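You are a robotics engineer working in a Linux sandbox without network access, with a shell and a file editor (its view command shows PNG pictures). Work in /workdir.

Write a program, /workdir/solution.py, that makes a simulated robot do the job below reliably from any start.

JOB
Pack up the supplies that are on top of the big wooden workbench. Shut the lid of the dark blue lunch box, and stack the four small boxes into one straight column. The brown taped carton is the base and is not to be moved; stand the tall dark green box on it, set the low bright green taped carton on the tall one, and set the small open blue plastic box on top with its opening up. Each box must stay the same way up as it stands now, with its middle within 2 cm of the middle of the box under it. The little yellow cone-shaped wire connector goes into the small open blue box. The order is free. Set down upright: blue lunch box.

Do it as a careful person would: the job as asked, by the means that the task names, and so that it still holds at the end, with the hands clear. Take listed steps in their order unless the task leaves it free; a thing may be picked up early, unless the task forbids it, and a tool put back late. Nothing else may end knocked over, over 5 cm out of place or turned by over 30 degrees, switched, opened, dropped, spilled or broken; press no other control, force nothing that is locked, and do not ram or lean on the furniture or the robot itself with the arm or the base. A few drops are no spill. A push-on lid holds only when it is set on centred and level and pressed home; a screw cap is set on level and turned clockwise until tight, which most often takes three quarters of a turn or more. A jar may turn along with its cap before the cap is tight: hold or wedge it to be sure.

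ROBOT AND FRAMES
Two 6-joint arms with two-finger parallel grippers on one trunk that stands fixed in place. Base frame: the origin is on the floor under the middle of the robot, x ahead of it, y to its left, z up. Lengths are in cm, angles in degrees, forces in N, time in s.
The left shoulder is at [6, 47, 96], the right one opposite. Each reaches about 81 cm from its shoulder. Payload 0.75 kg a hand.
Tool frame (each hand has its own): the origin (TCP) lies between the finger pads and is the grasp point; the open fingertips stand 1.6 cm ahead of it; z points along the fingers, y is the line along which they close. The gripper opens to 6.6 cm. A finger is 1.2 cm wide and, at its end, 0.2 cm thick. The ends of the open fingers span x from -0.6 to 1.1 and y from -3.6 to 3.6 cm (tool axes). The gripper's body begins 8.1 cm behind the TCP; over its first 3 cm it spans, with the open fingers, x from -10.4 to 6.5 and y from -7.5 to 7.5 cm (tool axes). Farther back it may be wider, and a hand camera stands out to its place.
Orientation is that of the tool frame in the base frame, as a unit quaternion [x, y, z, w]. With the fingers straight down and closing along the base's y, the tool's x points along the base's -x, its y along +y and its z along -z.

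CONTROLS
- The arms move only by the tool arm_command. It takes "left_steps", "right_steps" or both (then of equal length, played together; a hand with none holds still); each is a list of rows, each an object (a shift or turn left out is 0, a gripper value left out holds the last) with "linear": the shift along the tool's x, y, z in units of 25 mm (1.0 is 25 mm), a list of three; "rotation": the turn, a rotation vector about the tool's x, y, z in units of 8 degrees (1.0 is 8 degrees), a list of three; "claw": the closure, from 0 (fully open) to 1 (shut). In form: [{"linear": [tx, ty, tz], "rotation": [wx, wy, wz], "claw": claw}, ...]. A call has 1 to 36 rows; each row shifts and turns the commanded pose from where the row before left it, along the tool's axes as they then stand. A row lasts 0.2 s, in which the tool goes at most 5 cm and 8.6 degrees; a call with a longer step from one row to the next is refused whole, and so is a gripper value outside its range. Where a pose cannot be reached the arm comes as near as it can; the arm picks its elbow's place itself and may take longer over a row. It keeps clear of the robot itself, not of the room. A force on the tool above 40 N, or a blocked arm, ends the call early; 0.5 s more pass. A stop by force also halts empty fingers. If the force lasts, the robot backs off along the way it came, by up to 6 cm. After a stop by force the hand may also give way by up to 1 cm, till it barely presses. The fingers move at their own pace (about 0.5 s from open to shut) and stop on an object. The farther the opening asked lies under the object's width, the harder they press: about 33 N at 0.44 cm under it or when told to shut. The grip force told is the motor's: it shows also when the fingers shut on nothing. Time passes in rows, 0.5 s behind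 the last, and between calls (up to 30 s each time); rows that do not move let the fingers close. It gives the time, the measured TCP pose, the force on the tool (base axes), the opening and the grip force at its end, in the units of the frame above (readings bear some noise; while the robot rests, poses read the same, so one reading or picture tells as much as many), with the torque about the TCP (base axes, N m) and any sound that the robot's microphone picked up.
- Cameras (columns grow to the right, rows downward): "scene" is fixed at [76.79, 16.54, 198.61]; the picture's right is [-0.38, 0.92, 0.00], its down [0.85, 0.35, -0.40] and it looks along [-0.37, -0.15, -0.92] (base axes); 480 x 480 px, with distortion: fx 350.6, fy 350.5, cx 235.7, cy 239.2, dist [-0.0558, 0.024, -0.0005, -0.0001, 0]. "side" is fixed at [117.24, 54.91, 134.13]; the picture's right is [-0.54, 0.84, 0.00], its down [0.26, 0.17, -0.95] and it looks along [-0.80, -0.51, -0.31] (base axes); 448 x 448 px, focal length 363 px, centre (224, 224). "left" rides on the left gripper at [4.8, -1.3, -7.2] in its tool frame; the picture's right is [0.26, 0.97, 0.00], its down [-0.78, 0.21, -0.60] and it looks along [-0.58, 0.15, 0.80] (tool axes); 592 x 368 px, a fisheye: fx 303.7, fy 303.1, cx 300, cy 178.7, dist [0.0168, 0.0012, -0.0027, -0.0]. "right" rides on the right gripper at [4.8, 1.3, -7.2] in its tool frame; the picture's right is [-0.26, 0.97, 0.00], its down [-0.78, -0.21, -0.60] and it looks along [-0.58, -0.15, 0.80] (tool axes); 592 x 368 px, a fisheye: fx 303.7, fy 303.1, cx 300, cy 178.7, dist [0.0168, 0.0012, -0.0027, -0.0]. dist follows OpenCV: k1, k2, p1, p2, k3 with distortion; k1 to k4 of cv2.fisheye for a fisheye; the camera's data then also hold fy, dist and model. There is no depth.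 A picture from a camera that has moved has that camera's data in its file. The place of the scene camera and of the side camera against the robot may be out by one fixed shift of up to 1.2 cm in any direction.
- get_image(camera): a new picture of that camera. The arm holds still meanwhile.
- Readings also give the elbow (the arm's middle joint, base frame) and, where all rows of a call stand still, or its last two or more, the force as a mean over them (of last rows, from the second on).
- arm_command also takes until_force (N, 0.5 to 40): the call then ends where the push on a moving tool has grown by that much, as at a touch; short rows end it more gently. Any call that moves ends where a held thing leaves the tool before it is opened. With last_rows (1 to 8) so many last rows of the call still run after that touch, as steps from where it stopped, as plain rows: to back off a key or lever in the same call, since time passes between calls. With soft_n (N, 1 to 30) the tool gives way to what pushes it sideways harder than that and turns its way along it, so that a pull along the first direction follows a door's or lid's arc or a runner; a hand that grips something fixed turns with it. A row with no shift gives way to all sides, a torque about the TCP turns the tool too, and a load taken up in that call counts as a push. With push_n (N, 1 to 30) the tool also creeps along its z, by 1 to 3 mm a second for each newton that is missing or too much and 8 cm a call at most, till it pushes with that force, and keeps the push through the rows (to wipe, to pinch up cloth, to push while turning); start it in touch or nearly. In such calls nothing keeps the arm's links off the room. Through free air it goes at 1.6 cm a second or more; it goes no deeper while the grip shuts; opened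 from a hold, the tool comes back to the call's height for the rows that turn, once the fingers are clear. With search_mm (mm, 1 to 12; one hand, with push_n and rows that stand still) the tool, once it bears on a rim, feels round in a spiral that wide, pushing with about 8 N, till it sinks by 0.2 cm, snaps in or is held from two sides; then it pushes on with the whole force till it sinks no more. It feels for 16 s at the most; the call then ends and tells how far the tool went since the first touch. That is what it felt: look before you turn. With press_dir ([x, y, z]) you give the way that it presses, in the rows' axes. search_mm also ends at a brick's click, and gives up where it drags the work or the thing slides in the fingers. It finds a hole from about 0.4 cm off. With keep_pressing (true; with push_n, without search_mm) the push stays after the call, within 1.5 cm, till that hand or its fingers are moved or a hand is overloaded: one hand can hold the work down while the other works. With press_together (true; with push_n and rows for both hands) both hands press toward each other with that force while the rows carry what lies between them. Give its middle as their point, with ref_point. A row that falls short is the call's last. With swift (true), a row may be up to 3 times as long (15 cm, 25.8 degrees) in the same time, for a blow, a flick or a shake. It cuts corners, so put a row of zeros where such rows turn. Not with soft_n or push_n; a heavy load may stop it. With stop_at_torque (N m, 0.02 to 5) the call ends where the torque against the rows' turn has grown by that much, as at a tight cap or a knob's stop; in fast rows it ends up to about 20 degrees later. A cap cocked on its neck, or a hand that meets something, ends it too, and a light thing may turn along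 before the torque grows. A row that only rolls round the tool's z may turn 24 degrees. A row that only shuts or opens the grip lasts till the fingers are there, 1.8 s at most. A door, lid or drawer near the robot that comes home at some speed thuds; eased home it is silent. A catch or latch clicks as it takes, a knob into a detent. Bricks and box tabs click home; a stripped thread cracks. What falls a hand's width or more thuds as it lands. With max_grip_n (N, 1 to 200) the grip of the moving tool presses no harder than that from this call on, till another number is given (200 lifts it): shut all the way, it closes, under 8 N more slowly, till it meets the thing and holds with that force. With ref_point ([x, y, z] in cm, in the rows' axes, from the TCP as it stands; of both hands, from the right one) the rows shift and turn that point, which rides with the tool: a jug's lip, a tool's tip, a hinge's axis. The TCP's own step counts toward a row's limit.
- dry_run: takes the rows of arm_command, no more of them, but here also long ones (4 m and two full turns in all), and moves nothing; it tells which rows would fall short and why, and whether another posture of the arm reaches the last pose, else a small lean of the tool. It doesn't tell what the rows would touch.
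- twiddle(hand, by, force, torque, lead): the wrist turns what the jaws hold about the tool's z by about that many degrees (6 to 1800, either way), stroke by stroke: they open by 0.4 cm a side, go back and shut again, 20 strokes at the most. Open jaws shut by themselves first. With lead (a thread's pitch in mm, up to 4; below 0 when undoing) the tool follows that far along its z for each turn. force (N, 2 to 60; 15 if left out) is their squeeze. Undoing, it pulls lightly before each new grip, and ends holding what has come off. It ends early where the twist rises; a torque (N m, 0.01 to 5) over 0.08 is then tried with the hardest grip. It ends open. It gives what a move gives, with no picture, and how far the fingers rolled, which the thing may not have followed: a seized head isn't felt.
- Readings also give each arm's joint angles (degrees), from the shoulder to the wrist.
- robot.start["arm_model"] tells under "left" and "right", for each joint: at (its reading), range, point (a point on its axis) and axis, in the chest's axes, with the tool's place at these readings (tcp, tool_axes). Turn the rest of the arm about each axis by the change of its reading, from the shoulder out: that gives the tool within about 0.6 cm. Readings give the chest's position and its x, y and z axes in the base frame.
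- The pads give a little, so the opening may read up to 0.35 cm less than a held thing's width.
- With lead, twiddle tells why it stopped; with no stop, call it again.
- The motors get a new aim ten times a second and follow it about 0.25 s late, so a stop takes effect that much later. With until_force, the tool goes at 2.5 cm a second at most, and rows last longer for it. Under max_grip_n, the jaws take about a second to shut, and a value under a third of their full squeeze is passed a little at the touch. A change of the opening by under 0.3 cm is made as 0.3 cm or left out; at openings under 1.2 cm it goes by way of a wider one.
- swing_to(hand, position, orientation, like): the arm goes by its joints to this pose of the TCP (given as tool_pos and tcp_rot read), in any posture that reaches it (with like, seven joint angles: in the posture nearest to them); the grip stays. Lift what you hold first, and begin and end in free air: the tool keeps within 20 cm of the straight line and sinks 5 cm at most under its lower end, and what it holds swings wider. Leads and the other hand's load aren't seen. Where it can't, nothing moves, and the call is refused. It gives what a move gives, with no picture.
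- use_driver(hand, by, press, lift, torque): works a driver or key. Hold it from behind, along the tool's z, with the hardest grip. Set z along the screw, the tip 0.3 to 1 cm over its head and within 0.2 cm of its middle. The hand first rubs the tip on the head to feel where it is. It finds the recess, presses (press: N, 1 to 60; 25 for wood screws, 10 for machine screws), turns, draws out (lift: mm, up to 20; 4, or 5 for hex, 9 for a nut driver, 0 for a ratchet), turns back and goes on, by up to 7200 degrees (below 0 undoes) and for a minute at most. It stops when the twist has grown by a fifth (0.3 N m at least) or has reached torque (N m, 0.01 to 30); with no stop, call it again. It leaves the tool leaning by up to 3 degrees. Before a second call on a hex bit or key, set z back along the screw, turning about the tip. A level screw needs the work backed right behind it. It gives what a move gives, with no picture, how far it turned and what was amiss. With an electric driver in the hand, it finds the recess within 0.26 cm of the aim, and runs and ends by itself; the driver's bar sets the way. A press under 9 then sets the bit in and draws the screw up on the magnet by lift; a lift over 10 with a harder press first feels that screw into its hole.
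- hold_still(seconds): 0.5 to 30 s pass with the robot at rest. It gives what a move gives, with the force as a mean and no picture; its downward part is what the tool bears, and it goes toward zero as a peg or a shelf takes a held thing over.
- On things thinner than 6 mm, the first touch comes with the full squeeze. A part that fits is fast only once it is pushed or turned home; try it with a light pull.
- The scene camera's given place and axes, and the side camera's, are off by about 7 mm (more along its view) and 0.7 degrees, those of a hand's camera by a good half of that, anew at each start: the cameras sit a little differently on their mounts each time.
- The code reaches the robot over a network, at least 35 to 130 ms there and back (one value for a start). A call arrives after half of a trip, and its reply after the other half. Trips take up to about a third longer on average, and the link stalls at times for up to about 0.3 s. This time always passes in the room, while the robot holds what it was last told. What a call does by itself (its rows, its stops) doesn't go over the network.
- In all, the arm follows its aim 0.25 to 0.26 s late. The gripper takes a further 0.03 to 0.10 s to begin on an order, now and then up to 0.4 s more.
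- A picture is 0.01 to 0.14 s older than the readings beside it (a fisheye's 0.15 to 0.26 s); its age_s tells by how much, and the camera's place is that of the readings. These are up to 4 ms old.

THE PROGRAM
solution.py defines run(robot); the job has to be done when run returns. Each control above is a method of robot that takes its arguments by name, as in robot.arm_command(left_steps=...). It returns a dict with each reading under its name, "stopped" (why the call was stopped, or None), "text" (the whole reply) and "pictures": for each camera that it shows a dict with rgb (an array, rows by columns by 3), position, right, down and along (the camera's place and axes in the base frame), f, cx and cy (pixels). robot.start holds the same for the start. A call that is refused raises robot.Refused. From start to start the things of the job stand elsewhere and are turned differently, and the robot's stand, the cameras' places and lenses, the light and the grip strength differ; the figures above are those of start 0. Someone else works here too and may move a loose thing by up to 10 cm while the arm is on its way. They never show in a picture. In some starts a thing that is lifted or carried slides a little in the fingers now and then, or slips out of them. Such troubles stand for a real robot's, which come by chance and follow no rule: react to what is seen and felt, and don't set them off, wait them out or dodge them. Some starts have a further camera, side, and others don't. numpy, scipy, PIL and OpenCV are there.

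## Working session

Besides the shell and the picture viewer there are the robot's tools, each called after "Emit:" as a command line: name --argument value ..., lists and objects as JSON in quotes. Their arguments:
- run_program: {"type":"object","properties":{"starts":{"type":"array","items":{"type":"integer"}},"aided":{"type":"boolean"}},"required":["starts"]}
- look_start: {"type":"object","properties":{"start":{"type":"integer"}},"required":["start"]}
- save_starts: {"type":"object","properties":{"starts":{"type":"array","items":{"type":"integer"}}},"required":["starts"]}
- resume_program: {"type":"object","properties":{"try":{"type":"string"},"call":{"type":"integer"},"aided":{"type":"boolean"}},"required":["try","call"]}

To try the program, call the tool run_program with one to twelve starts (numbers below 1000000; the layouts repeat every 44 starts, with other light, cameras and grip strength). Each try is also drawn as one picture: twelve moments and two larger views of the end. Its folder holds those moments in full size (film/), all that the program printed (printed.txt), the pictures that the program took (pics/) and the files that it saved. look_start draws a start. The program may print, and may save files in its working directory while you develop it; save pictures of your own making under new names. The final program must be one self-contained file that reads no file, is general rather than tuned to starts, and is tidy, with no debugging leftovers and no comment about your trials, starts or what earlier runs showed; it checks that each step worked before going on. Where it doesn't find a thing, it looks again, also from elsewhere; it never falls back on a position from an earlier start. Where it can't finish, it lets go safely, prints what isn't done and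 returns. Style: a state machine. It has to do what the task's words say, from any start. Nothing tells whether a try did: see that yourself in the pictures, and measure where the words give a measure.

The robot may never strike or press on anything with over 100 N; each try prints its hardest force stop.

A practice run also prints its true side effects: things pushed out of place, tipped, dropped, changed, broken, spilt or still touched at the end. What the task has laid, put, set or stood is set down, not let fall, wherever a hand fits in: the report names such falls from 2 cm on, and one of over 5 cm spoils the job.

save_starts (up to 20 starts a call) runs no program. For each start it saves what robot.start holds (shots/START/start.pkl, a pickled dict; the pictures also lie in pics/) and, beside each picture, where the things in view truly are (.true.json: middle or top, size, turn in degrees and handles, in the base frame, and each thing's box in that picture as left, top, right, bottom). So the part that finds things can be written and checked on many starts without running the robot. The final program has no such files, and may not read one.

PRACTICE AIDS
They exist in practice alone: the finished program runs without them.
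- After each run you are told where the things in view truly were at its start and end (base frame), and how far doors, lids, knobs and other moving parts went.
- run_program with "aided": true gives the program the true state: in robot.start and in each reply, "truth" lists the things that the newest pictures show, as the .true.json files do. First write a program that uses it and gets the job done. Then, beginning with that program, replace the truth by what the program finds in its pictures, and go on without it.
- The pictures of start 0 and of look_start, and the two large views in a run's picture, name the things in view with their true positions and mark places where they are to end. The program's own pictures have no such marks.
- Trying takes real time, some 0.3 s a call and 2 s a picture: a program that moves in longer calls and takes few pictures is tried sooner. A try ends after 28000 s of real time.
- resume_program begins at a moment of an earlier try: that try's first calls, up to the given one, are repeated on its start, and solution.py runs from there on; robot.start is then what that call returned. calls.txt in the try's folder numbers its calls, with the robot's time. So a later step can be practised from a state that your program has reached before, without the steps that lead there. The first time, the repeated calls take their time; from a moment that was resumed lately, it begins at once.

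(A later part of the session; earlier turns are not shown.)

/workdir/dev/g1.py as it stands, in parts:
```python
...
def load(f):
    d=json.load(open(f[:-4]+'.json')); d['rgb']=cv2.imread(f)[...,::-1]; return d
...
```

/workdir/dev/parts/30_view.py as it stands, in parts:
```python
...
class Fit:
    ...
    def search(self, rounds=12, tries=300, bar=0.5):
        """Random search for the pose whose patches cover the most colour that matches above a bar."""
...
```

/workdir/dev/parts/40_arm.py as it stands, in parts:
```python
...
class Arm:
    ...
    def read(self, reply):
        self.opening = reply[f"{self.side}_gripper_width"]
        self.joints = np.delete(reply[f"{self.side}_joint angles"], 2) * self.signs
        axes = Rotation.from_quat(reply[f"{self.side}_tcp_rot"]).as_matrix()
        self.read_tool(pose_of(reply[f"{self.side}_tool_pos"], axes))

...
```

```bash
cd /workdir/runs/046_start7; sed -n '/== left wire/,/RECOVER/p' log.txt | grep -v "crept\|follow miss" | cut -c1-200 | head -50; ls *.jpg | tr '\n' ' '
```

```text
== left wire connector pitch 70 [-0.03 -0.01  0.85] gate 5.0 None None
  #33 t80 l 2 [ 30.67  51.64 122.51] q [-10 -26  85   0 100   0] F [2 1 1] w 6.6 0.0   
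  #34 t85 l 21 [ 50.18  25.09 102.8 ] q [ 22   3 102  20  36 -32] F [3 0 7] w 6.6 0.0   
  #35 pic left
    fit [2.4 1.5 2.4] #35 f0.91 s1.00 o0.54 x1.2 pose [60.28 18.03 91.2 ] yaw-54.0 lean0.0 cam [-0.24 -0.93 -0.24 -0.03  0.46 -0.23]
    fit [2.4 1.5 2.4] #35 f0.78 s1.00 o0.79 x0.9 pose [60.28 18.02 91.2 ] yaw-48.9 lean0.0 cam [-0.48 -0.45 -0.1   0.05  0.6  -0.2 ]
    fit [2.4 1.5 2.4] #35 f0.79 s1.00 o0.75 x2.7 pose [60.28 18.02 91.2 ] yaw-92.1 lean0.0 cam [-0.64 -0.35 -0.1  -0.22  0.58  0.2 ]
    fit [2.4 1.5 2.4] #35 f0.79 s1.00 o0.64 x4.3 pose [60.29 18.02 91.2 ] yaw-116.5 lean0.0 cam [-0.76 -0.69 -0.16 -0.37  0.76  0.3 ]
    fit [2.4 1.5 2.4] #35 f0.75 s1.00 o0.59 x3.9 pose [60.29 18.02 91.2 ] yaw2.3 lean0.0 cam [-0.72 -0.42  0.1   0.02  0.29 -0.47]
    fit [2.4 1.5 2.4] #35 f0.74 s1.00 o0.66 x1.7 pose [60.28 18.02 91.2 ] yaw-32.3 lean0.0 cam [-0.4  -0.52 -0.17  0.02  0.59 -0.26]
    fit [2.4 1.5 2.4] #35 f0.75 s1.00 o0.74 x1.5 pose [60.29 18.02 91.2 ] yaw-72.2 lean0.0 cam [-0.7  -0.44  0.   -0.28  0.57  0.09]
    fit [2.4 1.5 2.4] #35 f0.71 s1.00 o0.41 x1.1 pose [60.28 18.02 91.2 ] yaw-40.9 lean0.0 cam [-0.13 -0.53  0.09 -0.08  0.03 -0.21]
    fit [2.4 1.5 2.4] #35 f0.79 s1.00 o0.76 x3.4 pose [60.28 18.02 91.2 ] yaw-4.2 lean0.0 cam [-0.59 -0.32 -0.02  0.1   0.5  -0.42]
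    fit [2.4 1.5 2.4] #35 f0.91 s1.00 o0.54 x1.1 pose [60.28 18.03 91.2 ] yaw-54.0 lean0.0 cam [-0.27 -0.89 -0.21  0.06  0.39 -0.3 ]
    fit [2.4 1.5 2.4] #35 f0.79 s1.00 o0.73 x0.9 pose [60.28 18.02 91.2 ] yaw-53.8 lean0.0 cam [-0.59 -0.32 -0.04  0.06  0.5  -0.37]
    sight left wire connector OK err [-0.    0.06  0.12  0.18  2.75 -1.34  1.21  0.51  0.4 ] rel [-11.89  -3.36  11.35] truth [59.3, 18.3, 91.2] yaw -75.0 tilt 0
  #36 t107 l 2 [ 50.15  25.02 102.35] q [ 22   3 103  20  35 -32] F [0 2 4] w 4.0 0.1   
  #37 t111 l 16 [57.68 18.89 98.78] q [ 27  31  62   5  63 -15] F [-24  12  -7] w 4.0 0.0   
  #38 t112 l swing_to [57.95 18.72 98.55] q [ 27  33  59   5  64 -14] F [-23  13  -7] w 4.0 0.0   
  #39 t113 l swing_to [58.16 18.56 98.31] q [ 27  34  58   4  65 -14] F [-23  12  -6] w 4.0 0.0   
  #40 t114 l 2 [58.22 18.51 98.22] q [ 27  34  58   4  65 -14] F [-23  12  -6] w 4.0 0.1   
  #41 pic left
    fit [2.4 1.5 2.4] #41 f0.70 s1.00 o0.46 x1.0 pose [60.28 18.03 91.2 ] yaw-53.6 lean0.0 cam [ 0.13 -0.56 -0.16 -0.52 -0.12 -0.59]
    fit [2.4 1.5 2.4] #41 f0.79 s1.00 o0.74 x1.7 pose [60.28 18.03 91.2 ] yaw-30.0 lean0.0 cam [ 0.01 -0.34  0.15 -0.43 -0.26 -0.24]
    fit [2.4 1.5 2.4] #41 f0.79 s1.00 o0.74 x1.4 pose [60.29 18.03 91.2 ] yaw-72.9 lean0.0 cam [-0.02 -0.34  0.15 -0.53 -0.32  0.22]
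    fit [2.4 1.5 2.4] #41 f0.75 s1.00 o0.29 x1.2 pose [60.28 18.03 91.2 ] yaw-52.4 lean0.0 cam [ 0.07 -0.73  0.15 -1.01 -0.12  0.04]
    fit [2.4 1.5 2.4] #41 f0.72 s1.00 o0.37 x1.3 pose [60.28 18.03 91.2 ] yaw-48.1 lean0.0 cam [ 0.24 -0.31  0.69 -0.46 -0.57  0.06]
    fit [2.4 1.5 2.4] #41 f0.70 s1.00 o0.55 x1.3 pose [60.28 18.02 91.2 ] yaw-40.7 lean0.0 cam [ 0.05 -0.11  0.59 -0.28 -0.36 -0.04]
    fit [2.4 1.5 2.4] #41 f0.75 s1.00 o0.65 x2.2 pose [60.29 18.02 91.2 ] yaw-75.4 lean0.0 cam [-0.21 -0.11  1.02 -0.5  -0.11  0.42]
    fit [2.4 1.5 2.4] #41 f0.75 s1.00 o0.37 x1.4 pose [60.27 18.02 91.2 ] yaw-38.7 lean0.0 cam [ 0.58 -0.14  0.36 -0.14 -0.72 -0.08]
    fit [2.4 1.5 2.4] #41 f0.79 s1.00 o0.76 x4.5 pose [60.28 18.03 91.2 ] yaw12.9 lean0.0 cam [ 0.04 -0.33  0.15 -0.33 -0.15 -0.69]
    fit [2.4 1.5 2.4] #41 f0.95 s1.00 o0.69 x1.6 pose [60.27 18.03 91.2 ] yaw-53.8 lean0.0 cam [ 0.7  -0.7  -0.43 -0.51 -0.6  -0.09]
    fit [2.4 1.5 2.4] #41 f0.79 s1.00 o0.75 x0.6 pose [60.28 18.03 91.2 ] yaw-53.7 lean0.0 cam [ 0.01 -0.34  0.15 -0.44 -0.27 -0.2 ]
    sight left wire connector OK err [-0.08  0.02  0.13 -0.14  2.36 -1.17  1.19  0.39  0.46] rel [-1.81 -0.73  7.15] truth [59.3, 18.3, 91.2] yaw -75.0 tilt 0
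  #42 t137 l 7 [58.63 18.74 96.56] q [ 27  36  58   4  64 -14] F [ 2 -1  7] w 4.0 0.1   
  #43 t137 l swing_to [58.56 18.67 96.53] q [ 27  36  58   4  64 -14] F [-23  12  -7] w 4.0 0.1   
  #44 t138 l swing_to [58.38 18.34 96.64] q [ 28  36  58   4  65 -13] F [-24  12  -6] w 4.0 0.0   
  #45 t139 l 2 [58.39 18.32 96.66] q [ 28  36  58   4  65 -13] F [-20  11  -6] w 4.0 0.1   
  #46 t140 l swing_to [58.4  18.21 96.61] q [ 28  36  58   4  64 -13] F [16 -9  5] w 4.0 0.0   
  #47 t141 l swing_to [58.46 18.32 96.57] q [ 27  36  58   4  64 -14] F [12 -8  4] w 4.0 0.1   
  #48 t142 l 2 [58.49 18.39 96.59] q [ 27  36  58   4  64 -14] F [13 -8  3] w 4.0 0.1   
  #49 pic left
    fit [2.4 1.5 2.4] #49 f0.78 s1.00 o0.56 x1.5 pose [60.27 18.04 91.2 ] yaw-53.4 lean0.0 cam [ 0.13 -0.09 -0.38  0.09  0.03 -0.5 ]
    fit [2.4 1.5 2.4] #49 f0.79 s1.00 o0.58 x2.0 pose [60.28 18.03 91.2 ] yaw-26.3 lean0.0 cam [ 0.05 -0.09 -0.26 -0.01 -0.08 -0.18]
    fit [2.4 1.5 2.4] #49 f0.79 s1.00 o0.57 x1.3 pose [60.28 18.03 91.2 ] yaw-70.5 lean0.0 cam [ 0.02 -0.08 -0.21 -0.04 -0.09  0.08]
    fit [2.4 1.5 2.4] #49 f0.79 s1.00 o0.30 x1.9 pose [60.29 18.06 91.2 ] yaw-33.9 lean0.0 cam [-0.06 -0.36  0.11 -0.41  0.   -0.11]
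    fit [2.4 1.5 2.4] #49 f0.71 s1.00 o0.47 x1.4 pose [60.25 18.03 91.2 ] yaw-51.7 lean0.0 cam [ 0.35 -0.07  0.26 -0.12 -0.37  0.04]
    fit [2.4 1.5 2.4] #49 f0.72 s1.00 o0.59 x1.6 pose [60.29 18.02 91.2 ] yaw-33.6 lean0.0 cam [ 0.01  0.07  0.29  0.06 -0.07 -0.13]
    fit [2.4 1.5 2.4] #49 f0.72 s1.00 o0.60 x1.7 pose [60.28 18.02 91.2 ] yaw-75.9 lean0.0 cam [ 0.03  0.04  0.24 -0.09  0.07  0.18]
    fit [2.4 1.5 2.4] #49 f0.79 s1.00 o0.33 x2.0 pose [60.25 18.   91.2 ] yaw-35.4 lean0.0 cam [ 0.38  0.29  0.19  0.09 -0.24 -0.02]
fit013.jpg fit017.jpg fit035.jpg fit041.jpg fit049.jpg fit074.jpg fit078.jpg fit082.jpg fit087.jpg fit089.jpg fit131.jpg fit139.jpg fit145.jpg fit153.jpg 
```

```bash
cd /workdir/dev; python3 - <<'E'
import pickle,cv2,numpy as np,glob
out=[]
for n in ('035','041','049','089'):
    f=sorted(glob.glob(f'/workdir/runs/046_start7/fit{n}_*.pkl'))[0]; d=pickle.load(open(f,'rb')); im=d['rgb']
    l=np.log(cv2.GaussianBlur(im.astype(np.float32),(0,0),3)+4); y=(l[...,1]-l[...,2])*(l[...,1]>4.2)*(abs(l[...,0]-l[...,1])<.3); r,c=np.unravel_index(y.argmax(),y.shape)
    r=int(np.clip(r,50,318)); c=int(np.clip(c,50,542)); out.append(cv2.resize(im[r-50:r+50,c-50:c+50],None,fx=3.2,fy=3.2,interpolation=cv2.INTER_CUBIC))
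cv2.imwrite('a.png',np.hstack(out)[...,::-1])
E
sed -n '/#49 pic/,/== in/p' ../runs/046_start7/log.txt | grep "sight\|==\|max_grip\|!!!" | cut -c1-200
```

```text
    sight left wire connector OK err [-0.11  0.12  0.15 -0.16  2.15 -0.97  1.19  0.37  0.31] rel [-1.49 -0.62  5.24] truth [59.3, 18.3, 91.2] yaw -75.0 tilt 0
  #57 t175 l 2 [60.15 17.44 92.41] q [ 28  41  56   4  60 -13] F [-11   7  -1] w 0.48 9.4 {'max_grip_n': 10}  
!!!! the fingers missed the wire connector
===== RECOVER cpu 78
===== SURVEY cpu 78
===== PLAN cpu 80
===== ALIGN cpu 80
    sight left bright green carton OK err [ 0.17  0.11  0.09  0.37  2.21 -1.41  1.56  0.73  0.42] rel [-15.22  12.42  20.18] truth [48.4, 15.1, 92.0] yaw 0.0 tilt 0
    sight right tall dark green box OK err [ 0.05  0.08  0.11 -3.09  2.01 -1.91  0.49  1.4   0.43] rel [-17.42  -4.32  20.65] truth [62.2, -20.8, 97.5] yaw 0.0 tilt 0
===== PLAN cpu 82
===== PICK cpu 82
== left wire connector pitch 60 [-0.16  0.1   0.83] gate 5.0 None None
    sight left wire connector OK err [ 0.09  0.01 -0.02  0.45  1.73 -1.72  1.72  0.53  0.45] rel [-10.82   5.54  11.89] truth [59.1, 18.6, 91.2] yaw -43.0 tilt 0
    sight left wire connector OK err [ 0.08  0.14  0.02  0.11  1.94 -1.76  1.91  0.48  0.34] rel [-2.69  1.63  5.73] truth [59.1, 18.6, 91.2] yaw -43.0 tilt 0
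    sight left wire connector OK err [ 0.12  0.15  0.05 -0.38  2.19 -1.68  2.09  0.5   0.36] rel [-2.2   1.36  5.2 ] truth [59.1, 18.6, 91.2] yaw -43.0 tilt 0
  #91 t292 l 2 [58.64 17.96 92.13] q [ 37  39  63 -28  60  63] F [-12  11   0] w 2.07 8.5 {'max_grip_n': 10}  
===== STOW cpu 143
    sight left open blue box OK err [-0.15  0.05  0.15  1.35  2.56 -2.5   1.91 -0.24  0.17] rel [-1.06 -0.49 11.44] truth [59.1, 39.7, 93.5] yaw 0.0 tilt 0
    == held rel [-0.93  0.   10.73] true [-1.  -0.3 10.4]
    == drop tips [ 1.   0.  -1.1] tilt 7.5 gate 6.3999999999999995
    sight left open blue box OK err [-0.22  0.02  0.14  1.83  2.45 -2.53  1.83 -0.38  0.1 ] rel [-0.3  -0.14  7.91] truth [59.1, 39.7, 93.5] yaw 0.0 tilt 0
    == held rel [-0.18  0.34  7.19] true [-0.2  0.1  6.8]
    sight left open blue box OK err [-0.23  0.02  0.15  1.9   2.37 -2.52  1.78 -0.42  0.04] rel [-0.12 -0.1   6.82] truth [59.1, 39.7, 93.5] yaw 0.0 tilt 0
    == held rel [-0.01  0.38  6.1 ] true [0.  0.1 5.8]
    == in: believed [ 1.    0.09 -0.2 ] tips [ 1.1  -0.12 -1.07] truth [60.0, 39.5, 93.0] yaw -150.0 tilt 31 truth [59.1, 39.7, 93.5] yaw 0.0 tilt 0
```

View /workdir/dev/a.png

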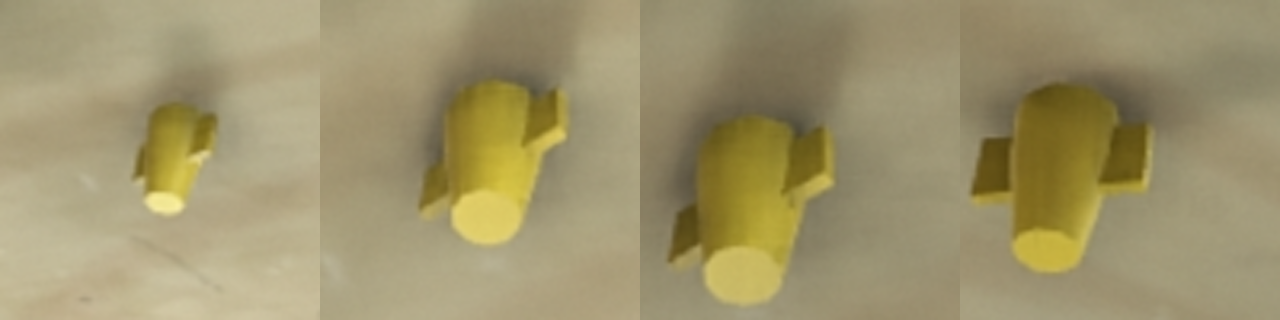

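```bash
cd /workdir/runs; python3 - <<'E'
import re,glob
for f in sorted(glob.glob('0[234]*/log.txt')):
    L=open(f).read().split('\n'); fits=[]
    for l in L:
        if l.startswith('    fit [2.4'): fits.append(re.search(r'#(\d+) f([\d.]+) s[\d.]+ o([\d.]+) x([\d.]+)',l).groups())
        elif 'sight' in l:
            if 'wire connector' in l and (len(fits)>1 or not l.endswith('tilt 0')):
                print(f[:-8],fits[0][0],'OK' if ' OK' in l else 'FAIL',l[-8:],len(fits),'first',fits[0][1:],'last two',[x[1:] for x in fits[-2:]])
            fits=[]
E
cat /workdir/dev/vis.py | head -30; cat /workdir/dev/h2.py | head -40
```

```text
023_start5 63 FAIL 0 tilt 0 11 first ('0.00', '0.00', '0.0') last two [('0.00', '0.00', '0.0'), ('0.00', '0.00', '0.0')]
023_start5 82 OK 0 tilt 0 11 first ('1.00', '0.70', '0.7') last two [('1.00', '0.70', '0.7'), ('0.81', '0.68', '0.5')]
023_start5 86 OK 0 tilt 0 11 first ('1.00', '0.72', '0.3') last two [('1.00', '0.72', '0.3'), ('0.80', '0.67', '1.0')]
029_start19 41 FAIL 0 tilt 0 11 first ('0.00', '0.00', '0.0') last two [('0.00', '0.00', '0.0'), ('0.00', '0.00', '0.0')]
031_start12 101 OK 0 tilt 0 11 first ('0.93', '0.71', '0.6') last two [('0.93', '0.71', '0.6'), ('0.77', '0.79', '0.6')]
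031_start13 50 FAIL 0 tilt 0 11 first ('0.00', '0.00', '0.0') last two [('0.00', '0.00', '0.1'), ('0.00', '0.00', '0.0')]
033_start14 46 OK 0 tilt 0 11 first ('0.98', '0.74', '0.8') last two [('0.98', '0.74', '0.8'), ('0.77', '0.74', '0.3')]
034_start16 45 OK 0 tilt 0 11 first ('0.87', '0.71', '0.3') last two [('0.87', '0.71', '0.3'), ('0.74', '0.73', '0.8')]
034_start17 116 OK 0 tilt 0 11 first ('0.95', '0.74', '0.3') last two [('0.95', '0.74', '0.3'), ('0.93', '0.66', '2.6')]
034_start21 41 FAIL 0 tilt 0 11 first ('0.00', '0.00', '0.1') last two [('0.00', '0.00', '0.0'), ('0.00', '0.00', '0.0')]
034_start21 66 OK 0 tilt 0 11 first ('0.95', '0.71', '0.5') last two [('0.95', '0.72', '0.5'), ('0.71', '0.71', '1.9')]
034_start21 68 OK 0 tilt 0 11 first ('0.96', '0.65', '0.2') last two [('0.96', '0.65', '0.2'), ('0.81', '0.64', '0.8')]
034_start30 49 FAIL 0 tilt 0 11 first ('0.00', '0.00', '0.0') last two [('0.00', '0.00', '0.0'), ('0.00', '0.00', '0.0')]
035_start39 37 OK 0 tilt 0 11 first ('0.91', '0.61', '0.2') last two [('0.91', '0.61', '0.2'), ('0.88', '0.70', '0.4')]
035_start39 43 FAIL 0 tilt 0 11 first ('0.00', '0.00', '0.1') last two [('0.00', '0.00', '0.0'), ('0.00', '0.00', '0.0')]
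035_start39 65 OK 0 tilt 0 11 first ('0.89', '0.62', '0.4') last two [('0.96', '1.00', '0.8'), ('0.91', '0.73', '0.6')]
037_start37 33 FAIL 0 tilt 0 11 first ('0.00', '0.00', '0.0') last two [('0.00', '0.00', '0.0'), ('0.00', '0.00', '0.1')]
046_start13 57 OK 0 tilt 0 11 first ('0.87', '0.68', '1.0') last two [('0.87', '0.68', '1.0'), ('0.53', '0.35', '2.1')]
046_start13 60 OK 0 tilt 0 11 first ('0.86', '0.66', '0.3') last two [('0.86', '0.66', '0.3'), ('0.51', '0.31', '2.2')]
046_start7 35 OK 0 tilt 0 11 first ('0.91', '0.54', '1.2') last two [('0.91', '0.54', '1.1'), ('0.79', '0.73', '0.9')]
046_start7 41 OK 0 tilt 0 11 first ('0.70', '0.46', '1.0') last two [('0.95', '0.69', '1.6'), ('0.79', '0.75', '0.6')]
046_start7 49 OK 0 tilt 0 11 first ('0.78', '0.56', '1.5') last two [('0.96', '0.45', '1.4'), ('0.79', '0.58', '0.9')]
046_start7 82 OK 0 tilt 0 11 first ('0.64', '0.43', '0.7') last two [('0.98', '0.95', '0.7'), ('0.84', '0.70', '0.8')]
046_start7 87 OK 0 tilt 0 11 first ('0.98', '0.73', '0.9') last two [('0.98', '0.73', '0.9'), ('0.87', '0.64', '1.9')]
046_start7 89 OK 0 tilt 0 11 first ('0.98', '0.65', '0.6') last two [('0.98', '0.65', '0.6'), ('0.86', '0.61', '2.7')]
import sys,glob,pickle,json,time
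exec(''.join(open(f).read() for f in sorted(glob.glob('/workdir/dev/parts/[1-8]*.py'))))
from cam import truth,tile,pose,fk
SHAPES={'screw box':plain_box((8.5,6,15),Paint.GLOSSY_DARK,.2),'wall box':plain_box((9.5,5.7,7),Paint.GLOSSY_BLUE,.25,.27),
 'box of brads':taped_carton((9,5,4),Paint.GREEN,Paint.GREEN_SIDE,2.45,1.83),'box of cabinet screws':taped_carton((11,7,6),Paint.BROWN,Paint.BROWN_SIDE,2.42,2.75)}
def tp(t): return pose_of(t['centre'],turn(2,t['yaw']))
def drawfit(im,f,sc=1,off=(0,0),col=(255,0,255)):
    rel=f.relative(f.state); eye=inverse(rel)[:3,3]
    for e in f.shape.edges:
        m,h=e.middle,e.half
        if max((eye-m)@a for a in e.faces)>0:
            uv=f.view.pixels(carry(rel,m+np.linspace(-1,1,9)[:,None]*h))
            if np.abs(uv).max()<3000: cv2.polylines(im,[(((uv-off+.5)*sc-.5)*8).astype(np.int32)],False,col,1,cv2.LINE_AA,3)
def crop(f,size=300,text=''):
    uv=f.view.pixels(carry(f.relative(f.state),f.shape.points)); H,W=f.view.rgb.shape[:2]; uv=np.clip(uv,0,[W,H])
    lo,hi=uv.min(0),uv.max(0); h=int((hi-lo).max()*.62+5); c=((lo+hi)/2).astype(int)
    im=cv2.copyMakeBorder(f.view.rgb.astype(np.uint8),400,400,400,400,0)[c[1]-h+400:c[1]+h+400,c[0]-h+400:c[0]+h+400]
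    im=cv2.resize(im,(size,size),interpolation=cv2.INTER_CUBIC); drawfit(im,f,size/(2*h),c-h)
    cv2.putText(im,text,(3,14),0,0.45,(255,255,255),3);cv2.putText(im,text,(3,14),0,0.45,(200,0,0),1); return im
def finger_mask(view,tool,w):
    for s in(-1,1):
        P=np.array([(.2+sx*(.5+.33*d),s*(w/2+o),1.6-d) for d in np.linspace(0,7.5,16) for sx in(-1,1) for o in(.13*d,.15+min(.42*d,3))])
        uv=view.pixels(carry(inverse(view.pose)@tool,P)).reshape(-1,4,2)
        for a,b in zip(uv[:-1],uv[1:]): cv2.fillConvexPoly(view.open,cv2.convexHull(np.r_[a,b].astype(np.int32)),0)
    view.open=cv2.erode(view.open,np.ones((15,15)))
from h0 import *
size={'t':(8.5,6,15),'o':(9.5,5.7,7),'g':(9,5,4),'b':(11,7,6),'c':(2.4,1.5,2.4)}[sys.argv[1]]
ims=[];n=0;t0=time.time();uns=0
for f in files(size,sys.argv[2] if len(sys.argv)>2 else '*'):
    ft=load(f); new=ft.solve(); old=copy.copy(ft); old.state=ft.old; old.polish((2,)); n+=1
    pts=grid(*np.outer(ft.shape.size,[-.5,.5])); d=norm(ft.view.pixels(carry(new.relative(new.state),pts))-ft.view.pixels(carry(old.relative(old.state),pts))).max()
    uns+=not sound(new)
    if d>5 or not sound(new):
        print(name(f),'d%.0f'%d,'old f%.2f o%.2f e%.2f'%(old.fill,old.outline,old.edges),'new f%.2f o%.2f e%.2f x%.1f'%(new.fill,new.outline,new.edges,norm(new.state)),'' if sound(new) else 'UNSOUND')
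        ims.append(crop(new,220,name(f)+('' if sound(new) else ' X')))
print(n,len(ims),'unsound',uns,'%.2fs each'%((time.time()-t0)/n))
while len(ims)%8: ims.append(ims[0]*0)
cv2.imwrite('a.png',np.vstack([np.hstack(ims[i:i+8]) for i in range(0,len(ims),8)])[...,::-1])
```

```bash
cd /workdir/dev; ls; wc -l parts/*; grep -n "SLIM_OPENING\|def release\|\.release(" parts/*.py; diff <(cat parts/*.py) final_v1.py
```

```text
a.png
a1.py
a2.py
a3.py
a4.py
a5.py
a6.py
a7.py
a8.py
b.png
b1.py
b2.py
b3.py
b4.py
b5.py
b6.py
b7.py
b8.py
b9.py
c.png
c1.py
c10.py
c2.py
c3.py
c4.py
c5.py
c6.py
c7.py
c8.py
c9.py
cam.py
core0.py
cstat.py
dbg.py
dbg_run.py
e1.py
e2.py
e3.py
e4.py
ed.py
f1.py
final_v1.py
g1.py
g2.py
g7.py
h0.py
h1.npy
h1.py
h2.py
h3.py
h4.py
h5.py
h6.py
h7.py
h8.py
idx.pkl
k1.py
k2.py
k3.py
k4.py
k5.py
kin.py
lay.py
lg.sh
m1.png
m2.png
m3.png
mk.sh
mont.py
p0.txt
p1.txt
p2.txt
parts
parts_v1
parts_v2
parts_v3
parts_v4
parts_v5
parts_v6
pm.py
summ.py
td.py
vis.py
x1.py
x10.py
x2.py
x3.py
x4.py
x5.py
x6.py
x7.py
x8.py
x9.py
z1.png
zoom.py
   116 parts/10_head.py
    15 parts/15_paint.py
   150 parts/20_shapes.py
   298 parts/30_view.py
   338 parts/40_arm.py
   124 parts/50_world.py
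   187 parts/55_eyes.py
   390 parts/60_plan.py
   147 parts/65_route.py
   265 parts/70_skills.py
   172 parts/80_job.py
  2202 total
parts/40_arm.py:8:WIDE_OPEN, RELEASE_OPENING, SLIM_OPENING = 6.6, 2.6, 1.7
parts/40_arm.py:334:    def release(self, opening):
parts/70_skills.py:164:        arm.release(grasp.opening)
parts/70_skills.py:181:        arm.release(drop.opening)
parts/70_skills.py:182:        arm.set_opening(SLIM_OPENING)  # lest the box stick on the fingers' outsides
587c587
< WIDE_OPEN, RELEASE_OPENING, SLIM_OPENING = 6.6, 2.6, 1.7
---
> WIDE_OPEN, RELEASE_OPENING = 6.6, 2.6
913,916d912
<     def release(self, opening):
<         self.load = None
<         self.set_opening(max(opening, self.opening + 0.6))
< 
1337c1333
<                                          np.arange(-1, 3.1, 0.5), np.arange(2.6, 4.7, 0.5)).T
---
>                                          np.arange(-1, 3.1, 1), np.arange(2.5, 5.6, 0.5)).T
1341c1337
<     points = carry(poses, finger_edges(RELEASE_OPENING + 0.5, 26)[:, :2].reshape(-1, 3))
---
>     points = carry(poses, finger_edges(RELEASE_OPENING, 26)[:, :2].reshape(-1, 3))
1344,1345c1340
<     fall = depth.max() - depth
<     costs = 1.5 * ramp(room, 0.9, 0.3) + 2 * fall + 3 * fall ** 2
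---
>     costs = 1.5 * ramp(room, 0.9, 0.3) + 3 * np.maximum(4.8 - depth, 0)
1853c1848
<     def enter(self, arm, thing, grasp, tolerance, within=0.3):
---
>     def enter(self, arm, thing, grasp, tolerance):
1862c1857
<                 return arm.slide(thing.pose @ grasp.poses, within=within)
---
>                 return arm.slide(thing.pose @ grasp.poses)
1927,1929c1922,1925
<             arm.load.pose = held @ arm.grip
<             self.world.settle(arm.load)
<         arm.release(grasp.opening)
---
>             thing, arm.load = arm.load, None
>             thing.pose = held @ arm.grip
>             self.world.settle(thing)
>         arm.set_opening(max(grasp.opening, arm.opening + 0.6))
1945,1948c1941,1942
<         self.enter(arm, box, drop, (0.2, 0.3), within=0.6)
<         arm.release(drop.opening)
<         arm.set_opening(SLIM_OPENING)  # lest the box stick on the fingers' outsides
<         arm.slide(backed(arm.pose, drop.gates + 1), within=1.5)
---
>         self.enter(arm, box, drop, (0.2, 0.3))
>         self.let_go(arm, drop)
```

```bash
cd /workdir/dev; cat parts/70_skills.py; cat parts/80_job.py
```

```text
# ------------------------------------------------------------------------------------ skills

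class Skills:
    """The single acts that the job is made of. Each checks itself and raises Trouble if it fails."""

    def __init__(self, world, eyes):
        self.world, self.eyes = world, eyes

    def travel(self, arm, goals, room=3.5):
        """Go to the first of these postures that a clear path leads to."""
        def first_path():
            for router in (Router(self.world, arm, room * share) for share in (1, 0.5)):
                for path in (router.route(goal) for goal in goals if allowed(goal)):
                    if path is not None:
                        return path
            raise Trouble(f"no clear way for the {arm.side} arm")

        arm.persist(first_path, 2.0 if arm.load else 4.0)

    def go(self, arm, poses, room=3.5):
        joints = arm.joints_at(np.reshape(poses, (-1, 4, 4)))
        self.travel(arm, [*nearest_wrist(joints, arm.joints), *joints[:1]], room)

    def park(self, arm):
        if np.abs(arm.joints - arm.home).max() > 3:
            self.travel(arm, [arm.home])
        arm.extra_lag[:] = 0

    def withdraw(self, arm):
        """Take an empty hand out from between the things, back along its fingers, and park it."""
        if gaps(arm.balls_at(arm.joints), self.world.blocks()) < 2.5:
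            with contextlib.suppress(Trouble):
                arm.slide(shifted(backed(arm.pose, 6), Z), within=3)
        self.park(arm)

    def other_views(self):
        """Pictures of the bench by every camera, from one place after another."""
        for camera in ("scene", "side"):
            if camera in self.eyes.robot.start["pictures"]:
                yield self.eyes.picture(camera)
        for inward, arm in itertools.product((40, 0, 70), self.world.arms):
            way = turn(2, -inward * arm.outward) @ X
            with contextlib.suppress(Trouble):
                arm.set_opening(WIDE_OPEN)
                self.go(arm, pose_of(arm.shoulder + 36 * way + 26 * Z, pitched(heading(way), 75)), 7)
                view = self.eyes.hand_view(arm)
                self.park(arm)
                yield view

    def look_at(self, arm, thing, poses, room):
        """Sight a thing from the best of these viewpoints, and from elsewhere if that fails."""
        for _ in range(2):
            self.go(arm, poses[:4], room + 0.5)
            if self.eyes.sight(arm, thing):
                return
            poses = poses[norm(poses[:, :3, 3] - arm.pose[:3, 3]) > 6]
        raise Trouble(f"the {thing.name} is not where it was")

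    def inspect(self, arm, thing, distance=24, elevation=35, room=3.0, facing=None):
        self.look_at(arm, thing, viewpoints(self.world, arm, [(thing, thing.pose)], distance, elevation, room,
                                            facing), room)

    def shut_lid(self):
        """Push the lid over, then press on it harder and harder until its catch clicks."""
        world, box = self.world, self.world.lunch_box
        arm = min(world.arms, key=lambda arm: lid_arc(world, arm)[1])
        poses, cost = lid_arc(world, arm)
        if np.isinf(cost):
            raise Trouble("no arm can reach the lid")
        poses = poses if world.lid_angle else poses[[-2, -2, -1]]
        before, clicks = box.middle, arm.clicks
        arm.set_opening(0, max_grip_n=10)
        self.go(arm, poses[0])
        if self.eyes.survey(self.eyes.picture("scene"), [box]) or norm(box.middle - before) > 1.5:
            raise Trouble("the lunch box is not where it was")
        arm.follow(arm.line(poses[1:-1]), 1.2, touching=True)
        world.set_lid(0)
        arm.touch_down(shifted(poses[-1], Z), 3.5)
        with contextlib.suppress(Stopped):
            for force in range(4, 50, 3 + 6 * world.setbacks):
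                if arm.clicks == clicks:
                    arm.press(force)
        arm.slide(poses[-2], within=1.5)
        world.latched = arm.clicks > clicks
        if not world.latched:
            raise Trouble("the lid's catch did not click")

    def enter(self, arm, thing, grasp, tolerance, within=0.3):
        """Line the fingers up with a thing by the hand's camera, then go in along them."""
        self.go(arm, backed(thing.pose @ grasp.poses, grasp.gates + 1.2))
        for attempt in range(7):
            if not self.eyes.sight(arm, thing):
                raise Trouble(f"the {thing.name} does not show in front of the fingers")
            gate = backed(thing.pose @ grasp.poses, grasp.gates)
            off = np.abs(inverse(gate) @ arm.pose)[:2, 3]
            if attempt and (off < np.array(tolerance) + 0.02 * attempt).all():
                return arm.slide(thing.pose @ grasp.poses, within=within)
            arm.slide(gate, within=min(tolerance))
        raise Trouble(f"the fingers do not line up with the {thing.name}")

    def reach(self, transfer):
        """Bring the open fingers to where a transfer begins."""
        arm, thing, grasp = transfer.arm, transfer.thing, transfer.grasp
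        thing.pose = transfer.start
        arm.set_opening(WIDE_OPEN)
        self.inspect(arm, thing, facing=heading((thing.pose @ grasp.poses)[:3, 2]))
        arm.set_opening(grasp.opening)
        self.enter(arm, thing, grasp, (0.35, 0.2 if thing is self.world.connector else 0.1))

    def pull(self, transfer):
        """Draw a box along the bench with one finger."""
        arm, box = transfer.arm, transfer.thing
        self.reach(transfer)
        before, tool = box.middle, shifted(arm.pose, -transfer.press * Z)
        goal = shifted(tool, (transfer.place - transfer.start)[:3, 3])
        with contextlib.suppress(Stopped):
            arm.follow(arm.line([tool, goal]), 0.6, touching=True)
        arm.slide(shifted(backed(arm.pose, transfer.grasp.gates), Z), within=1.5)
        self.park(arm)
        if self.eyes.survey(self.eyes.picture("scene"), [box]) or norm(box.middle - before) < 1:
            raise Trouble(f"the {box.name} did not follow the finger")

    def pick(self, transfer):
        """Grip a thing and lift it, after drawing it nearer if it is too heavy that far out."""
        arm, thing, grasp = transfer.arm, transfer.thing, transfer.grasp
        self.reach(transfer)
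        with contextlib.suppress(Stopped):
            arm.set_opening(0, max_grip_n=thing.squeeze)
        if not thing.fills(arm.opening):
            self.let_go(arm, grasp)
            raise Trouble(f"the fingers missed the {thing.name}")
        place = (inverse(thing.pose) @ arm.pose)[:3, 3]
        if thing is not self.world.connector:
            place[1] = 0
        arm.grip = inverse(pose_of(place, grasp.poses[:3, :3]))
        if burden(arm.joints, thing.weight) > STRENGTH - 0.02:
            with contextlib.suppress(Trouble):
                arm.slide(shifted(arm.pose, easing_shift(self.world, arm, thing) - 0.2 * Z), within=1)
            transfer.start = thing.stood_under(arm.pose @ arm.grip)
        arm.load, transfer.joints_at_grip = thing, arm.joints
        arm.slide(shifted(arm.pose, 2.5 * Z), pace=0.8, within=1)

    def set_down(self, transfer, tool):
        """Lower the load by feel to where it stands when the tool has about this pose."""
        arm = transfer.arm
        self.go(arm, shifted(tool, 4.5 * Z))
        arm.touch_down(shifted(tool, 3.5 * Z), 7, step=0.7)
        self.let_go(arm, transfer.grasp)

    def put_back(self, transfer):
        """Set the load down again where it was taken up."""
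        arm = transfer.arm
        with contextlib.suppress(Stopped):
            arm.slide(shifted(arm.pose, 2.5 * Z), within=2)
        self.set_down(transfer, arm.pose_at(transfer.joints_at_grip))
        transfer.thing.pose = transfer.start

    def let_go(self, arm, grasp):
        """Open the fingers, centre them again if they spring aside, and back out along them."""
        held = arm.pose
        if arm.load:
            arm.load.pose = held @ arm.grip
            self.world.settle(arm.load)
        arm.release(grasp.opening)
        aside = (inverse(held) @ arm.pose)[1, 3]
        centred = arm.pose @ pose_of(-aside * Y)
        if abs(aside) > 0.1:
            arm.slide(backed(centred, 0.7), pace=0.6, within=1.5)
        arm.slide(backed(centred, grasp.gates + 1), within=1.5)

    def stow(self, arm):
        """Take the connector in the hand down into the open box."""
        box, planner = self.world.open_box, Planner(self.world)
        drop, cost = planner.drop(arm, planner.layout)
        if np.isinf(cost):
            raise Trouble("the open box is out of reach")
        self.go(arm, backed(box.pose @ drop.poses, drop.gates + 3))
        if not self.eyes.sight(arm, box):
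            self.inspect(arm, box, elevation=50)
        self.enter(arm, box, drop, (0.2, 0.3), within=0.6)
        arm.release(drop.opening)
        arm.set_opening(SLIM_OPENING)  # lest the box stick on the fingers' outsides
        arm.slide(backed(arm.pose, drop.gates + 1), within=1.5)
        if not self.peek(arm):
            raise Trouble("the wire connector does not show in the open box")

    def peek(self, arm):
        """Look down into the open box; whether the connector is in it."""
        world, box = self.world, self.world.open_box
        world.connector.pose = None
        arm.set_opening(WIDE_OPEN)
        self.inspect(arm, box, distance=22, elevation=75)
        world.stowed = self.eyes.holds_connector(self.eyes.hand_view(arm))
        self.park(arm)
        return world.stowed

    def watch(self, watcher, arm, goal):
        """Correct by the other hand's camera how the load sits in the hand; its miss of a goal."""
        load = self.eyes.gauge(watcher, arm.load, arm.pose @ arm.grip)
        grip = inverse(arm.pose) @ load
        if abs(grip[1, 3]) > 2.2 or abs(grip[1, 1]) < np.cos(np.radians(12)):
            raise Trouble(f"the {arm.load.name} does not show square between the fingers")
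        arm.grip = grip
        return between(load, goal)

    def hover(self, watcher, arm, goal):
        """Bring the load level to a pose in the air."""
        for attempt in range(5):
            arm.slide(goal @ inverse(arm.grip), pace=0.8, within=0.25)
            miss = self.watch(watcher, arm, goal)
            if norm(miss[:2]) < 0.4 + 0.1 * attempt and norm(miss[3:5]) < 2.5 + 0.5 * attempt:
                return
        raise Trouble(f"the {arm.load.name} does not come over its place")

    def stack(self, transfer):
        """Set a box on the column while the other hand's camera watches it."""
        world, arm, box, support = self.world, transfer.arm, transfer.thing, transfer.support
        watcher, place = world.other(arm), transfer.place.copy()
        inward = (arm.shoulder - place[:3, 3]) * [1, 1, 0]
        self.go(arm, shifted(place, 4.5 * Z + 4 * inward / norm(inward)) @ inverse(arm.grip))
        watcher.set_opening(WIDE_OPEN)
        sights = [(box, place), (support, support.pose), (box, arm.pose @ arm.grip)]
        self.look_at(watcher, support, viewpoints(world, watcher, sights, 28, 35, 4), 3)
        if norm(self.watch(watcher, arm, arm.pose @ arm.grip)[:3]) > 1.5:
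            arm.slide(sights[-1][1] @ inverse(arm.grip), pace=0.8, within=1)
            self.eyes.sight(watcher, support)
        place[:2, 3] = support.middle[:2]
        for tolerance in (0.7, 0.9, 1.2):
            self.hover(watcher, arm, shifted(place, 1.6 * Z))
            arm.touch_down(place @ inverse(arm.grip))
            miss = self.watch(watcher, arm, place)
            if max(norm(miss[:2]), abs(miss[2])) < tolerance:
                break
            arm.slide(shifted(arm.pose, 1.5 * Z), pace=0.8, within=1)
        else:
            raise Trouble(f"the {box.name} does not settle on its place")
        self.let_go(arm, transfer.grasp)
        box.pose = self.eyes.gauge(watcher, box, box.pose)
        world.settle(box)

    def measure_pile(self):
        """Measure from both sides how each box of the pile stands on the one under it."""
        world, pile = self.world, self.world.pile
        weights, sums = np.zeros((len(pile) - 1, 3, 3)), np.zeros((len(pile) - 1, 3))
        for arm in world.arms:
            with contextlib.suppress(Trouble):
                arm.set_opening(WIDE_OPEN)
                sights = [(box, box.pose) for box in pile]
                self.look_at(arm, pile[-1], viewpoints(world, arm, sights, 34, 25, 5), 4)
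                view = self.eyes.hand_view(arm)
                seen = [self.eyes.measure(view, box, box.pose) for box in pile]
                ray = (pile[-1].middle - view.pose[:3, 3]) * [1, 1, 0]
                weight = np.eye(3) - 0.85 * np.outer(ray, ray) / (ray @ ray)
                for index, (lower, upper) in enumerate(zip(seen, seen[1:])):
                    if lower is not None and upper is not None:
                        weights[index] += weight
                        sums[index] += weight @ (upper - lower)[:3, 3]
            self.park(arm)
        for index in reversed(range(len(pile) - 1)):
            if not weights[index].any():
                raise Trouble(f"the {pile[index + 1].name} does not show on the {pile[index].name}")
            middle = pile[index + 1].middle - np.linalg.solve(weights[index], sums[index])
            pile[index].pose = shifted(pile[index].pose, (middle - pile[index].middle) * [1, 1, 0])


# --------------------------------------------------------------------------------------- job

class State(Enum):
    SURVEY = auto()
    SEARCH = auto()
    ALIGN = auto()
    PLAN = auto()
    LID = auto()
    PULL = auto()
    PICK = auto()
    STOW = auto()
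    SET_ASIDE = auto()
    STACK = auto()
    CHECK = auto()
    RECOVER = auto()
    FINISH = auto()
    DONE = auto()


class Job:
    """The state machine: each state has a method of its name that returns the next state."""

    MOST_TROUBLES, MOST_IN_A_ROW, MOST_TRANSFERS = 16, 7, 30
    TRIES_AT_LID = TRIES_AT_SEARCH = 3

    def __init__(self, robot):
        self.world = World(robot)
        self.eyes = Eyes(robot, self.world)
        self.skills = Skills(self.world, self.eyes)
        self.failures = (Trouble, robot.Refused, ValueError)  # the last where a search has no solution
        self.troubles = Counter()
        self.transfer, self.transfers = None, 0
        self.missing, self.given_up = [], []
        self.aligned = self.checked = False

    def run(self):
        state = State.SURVEY
        while state is not State.DONE:
            try:
                state = getattr(self, state.name.lower())()
            except self.failures as trouble:
                print(f"{state.name}: {trouble}")
                self.troubles[state] += 1
                self.world.setbacks += 1
                hopeless = (sum(self.troubles.values()) >= self.MOST_TROUBLES
                            or self.world.setbacks >= self.MOST_IN_A_ROW
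                            or self.troubles[State.SEARCH] >= self.TRIES_AT_SEARCH)
                state = State.FINISH if hopeless else State.RECOVER

    @property
    def handled(self):
        return self.transfer and self.transfer.thing

    def survey(self):
        for arm in sorted(self.world.arms, key=lambda arm: -arm.pose[0, 3]):
            self.skills.park(arm)
        self.missing = self.eyes.survey(self.eyes.picture("scene"), self.world.standing(), [self.handled])
        return State.SEARCH if set(self.missing) - set(self.given_up) else State.PLAN

    def search(self):
        """Look for what is missing from elsewhere. The boxes are stacked even without the connector."""
        connector = self.world.connector
        if self.missing == [self.handled] == [connector] and self.skills.peek(self.transfer.arm):
            return State.SURVEY
        for view in self.skills.other_views():
            self.missing = self.eyes.survey(view, self.missing, insist_on=self.missing)
            if not self.missing:
                return State.PLAN
        if self.missing != [connector]:
            raise Trouble(f"the {self.missing[0].name} is not to be found")
        connector.pose, self.given_up = None, [connector]
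        return State.PLAN

    def align(self):
        """A first look by each hand from well away ties its camera to the scene camera."""
        for arm in self.world.arms:
            box = min(self.world.boxes[1:], key=lambda box: norm(box.middle - arm.shoulder))
            arm.set_opening(WIDE_OPEN)
            self.skills.inspect(arm, box, distance=36, elevation=45, room=7)
            self.skills.park(arm)
        self.aligned = True
        return State.PLAN

    def plan(self):
        world = self.world
        stacked = world.column == world.boxes
        if not self.aligned:
            return State.ALIGN
        if not world.latched and self.troubles[State.LID] < self.TRIES_AT_LID:
            return State.LID
        if not self.checked and (stacked or world.pile != world.column):
            return State.CHECK
        if stacked or self.transfers >= self.MOST_TRANSFERS:
            return State.FINISH
        self.transfers += 1
        self.transfer = Planner(world).next_transfer()
        return State.PICK if self.transfer.press is None else State.PULL

    def lid(self):
        self.skills.shut_lid()
        self.world.setbacks = 0
        return State.SURVEY

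    def pull(self):
        self.skills.pull(self.transfer)
        return State.SURVEY

    def pick(self):
        self.checked = False
        self.skills.pick(self.transfer)
        if self.transfer.thing is self.world.connector:
            return State.STOW
        return State.STACK if self.transfer.support else State.SET_ASIDE

    def stow(self):
        self.skills.stow(self.transfer.arm)
        self.world.setbacks = 0
        return State.SURVEY

    def set_aside(self):
        self.skills.set_down(self.transfer, self.transfer.place @ inverse(self.transfer.arm.grip))
        return State.SURVEY

    def stack(self):
        self.skills.stack(self.transfer)
        self.world.setbacks = 0
        return State.SURVEY

    def check(self):
        self.skills.measure_pile()
        self.checked = True
        return State.PLAN

    def recover(self):
        """Empty the hands, park them, and start afresh from what the cameras show."""
        if self.handled in self.world.placed():
            self.world.settle(self.handled)
        for arm in sorted(self.world.arms, key=lambda arm: arm.load is not None):
            if arm.load:
                self.skills.put_back(self.transfer)
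            self.skills.withdraw(arm)
        for arm in self.world.arms:
            arm.forget_error()
        self.aligned = self.checked = False
        return State.SURVEY

    def finish(self):
        """Leave the hands empty and clear, and tell how the job stands."""
        world = self.world
        for arm in sorted(world.arms, key=lambda arm: arm.load is not None):
            with contextlib.suppress(*self.failures):
                if arm.load:
                    self.skills.put_back(self.transfer)
            with contextlib.suppress(*self.failures):
                if arm.load:
                    arm.touch_down(arm.pose, arm.pose[2, 3] - BENCH)
                    self.skills.let_go(arm, self.transfer.grasp)
                self.skills.withdraw(arm)
        undone = [f"the {thing.name} was not found" for thing in self.missing]
        undone += [f"the {box.name} is not on the column" for box in world.boxes[len(world.column):]]
        if not undone and not self.checked:
            undone.append("the column could not be measured")
        if not world.stowed:
            undone.append("the wire connector is not in the open box")
        if not world.latched:
            undone.append("the lunch box's lid is not latched")
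        print("Not done: " + "; ".join(undone) if undone else "The job is done.")
        return State.DONE


def run(robot):
    Job(robot).run()
```

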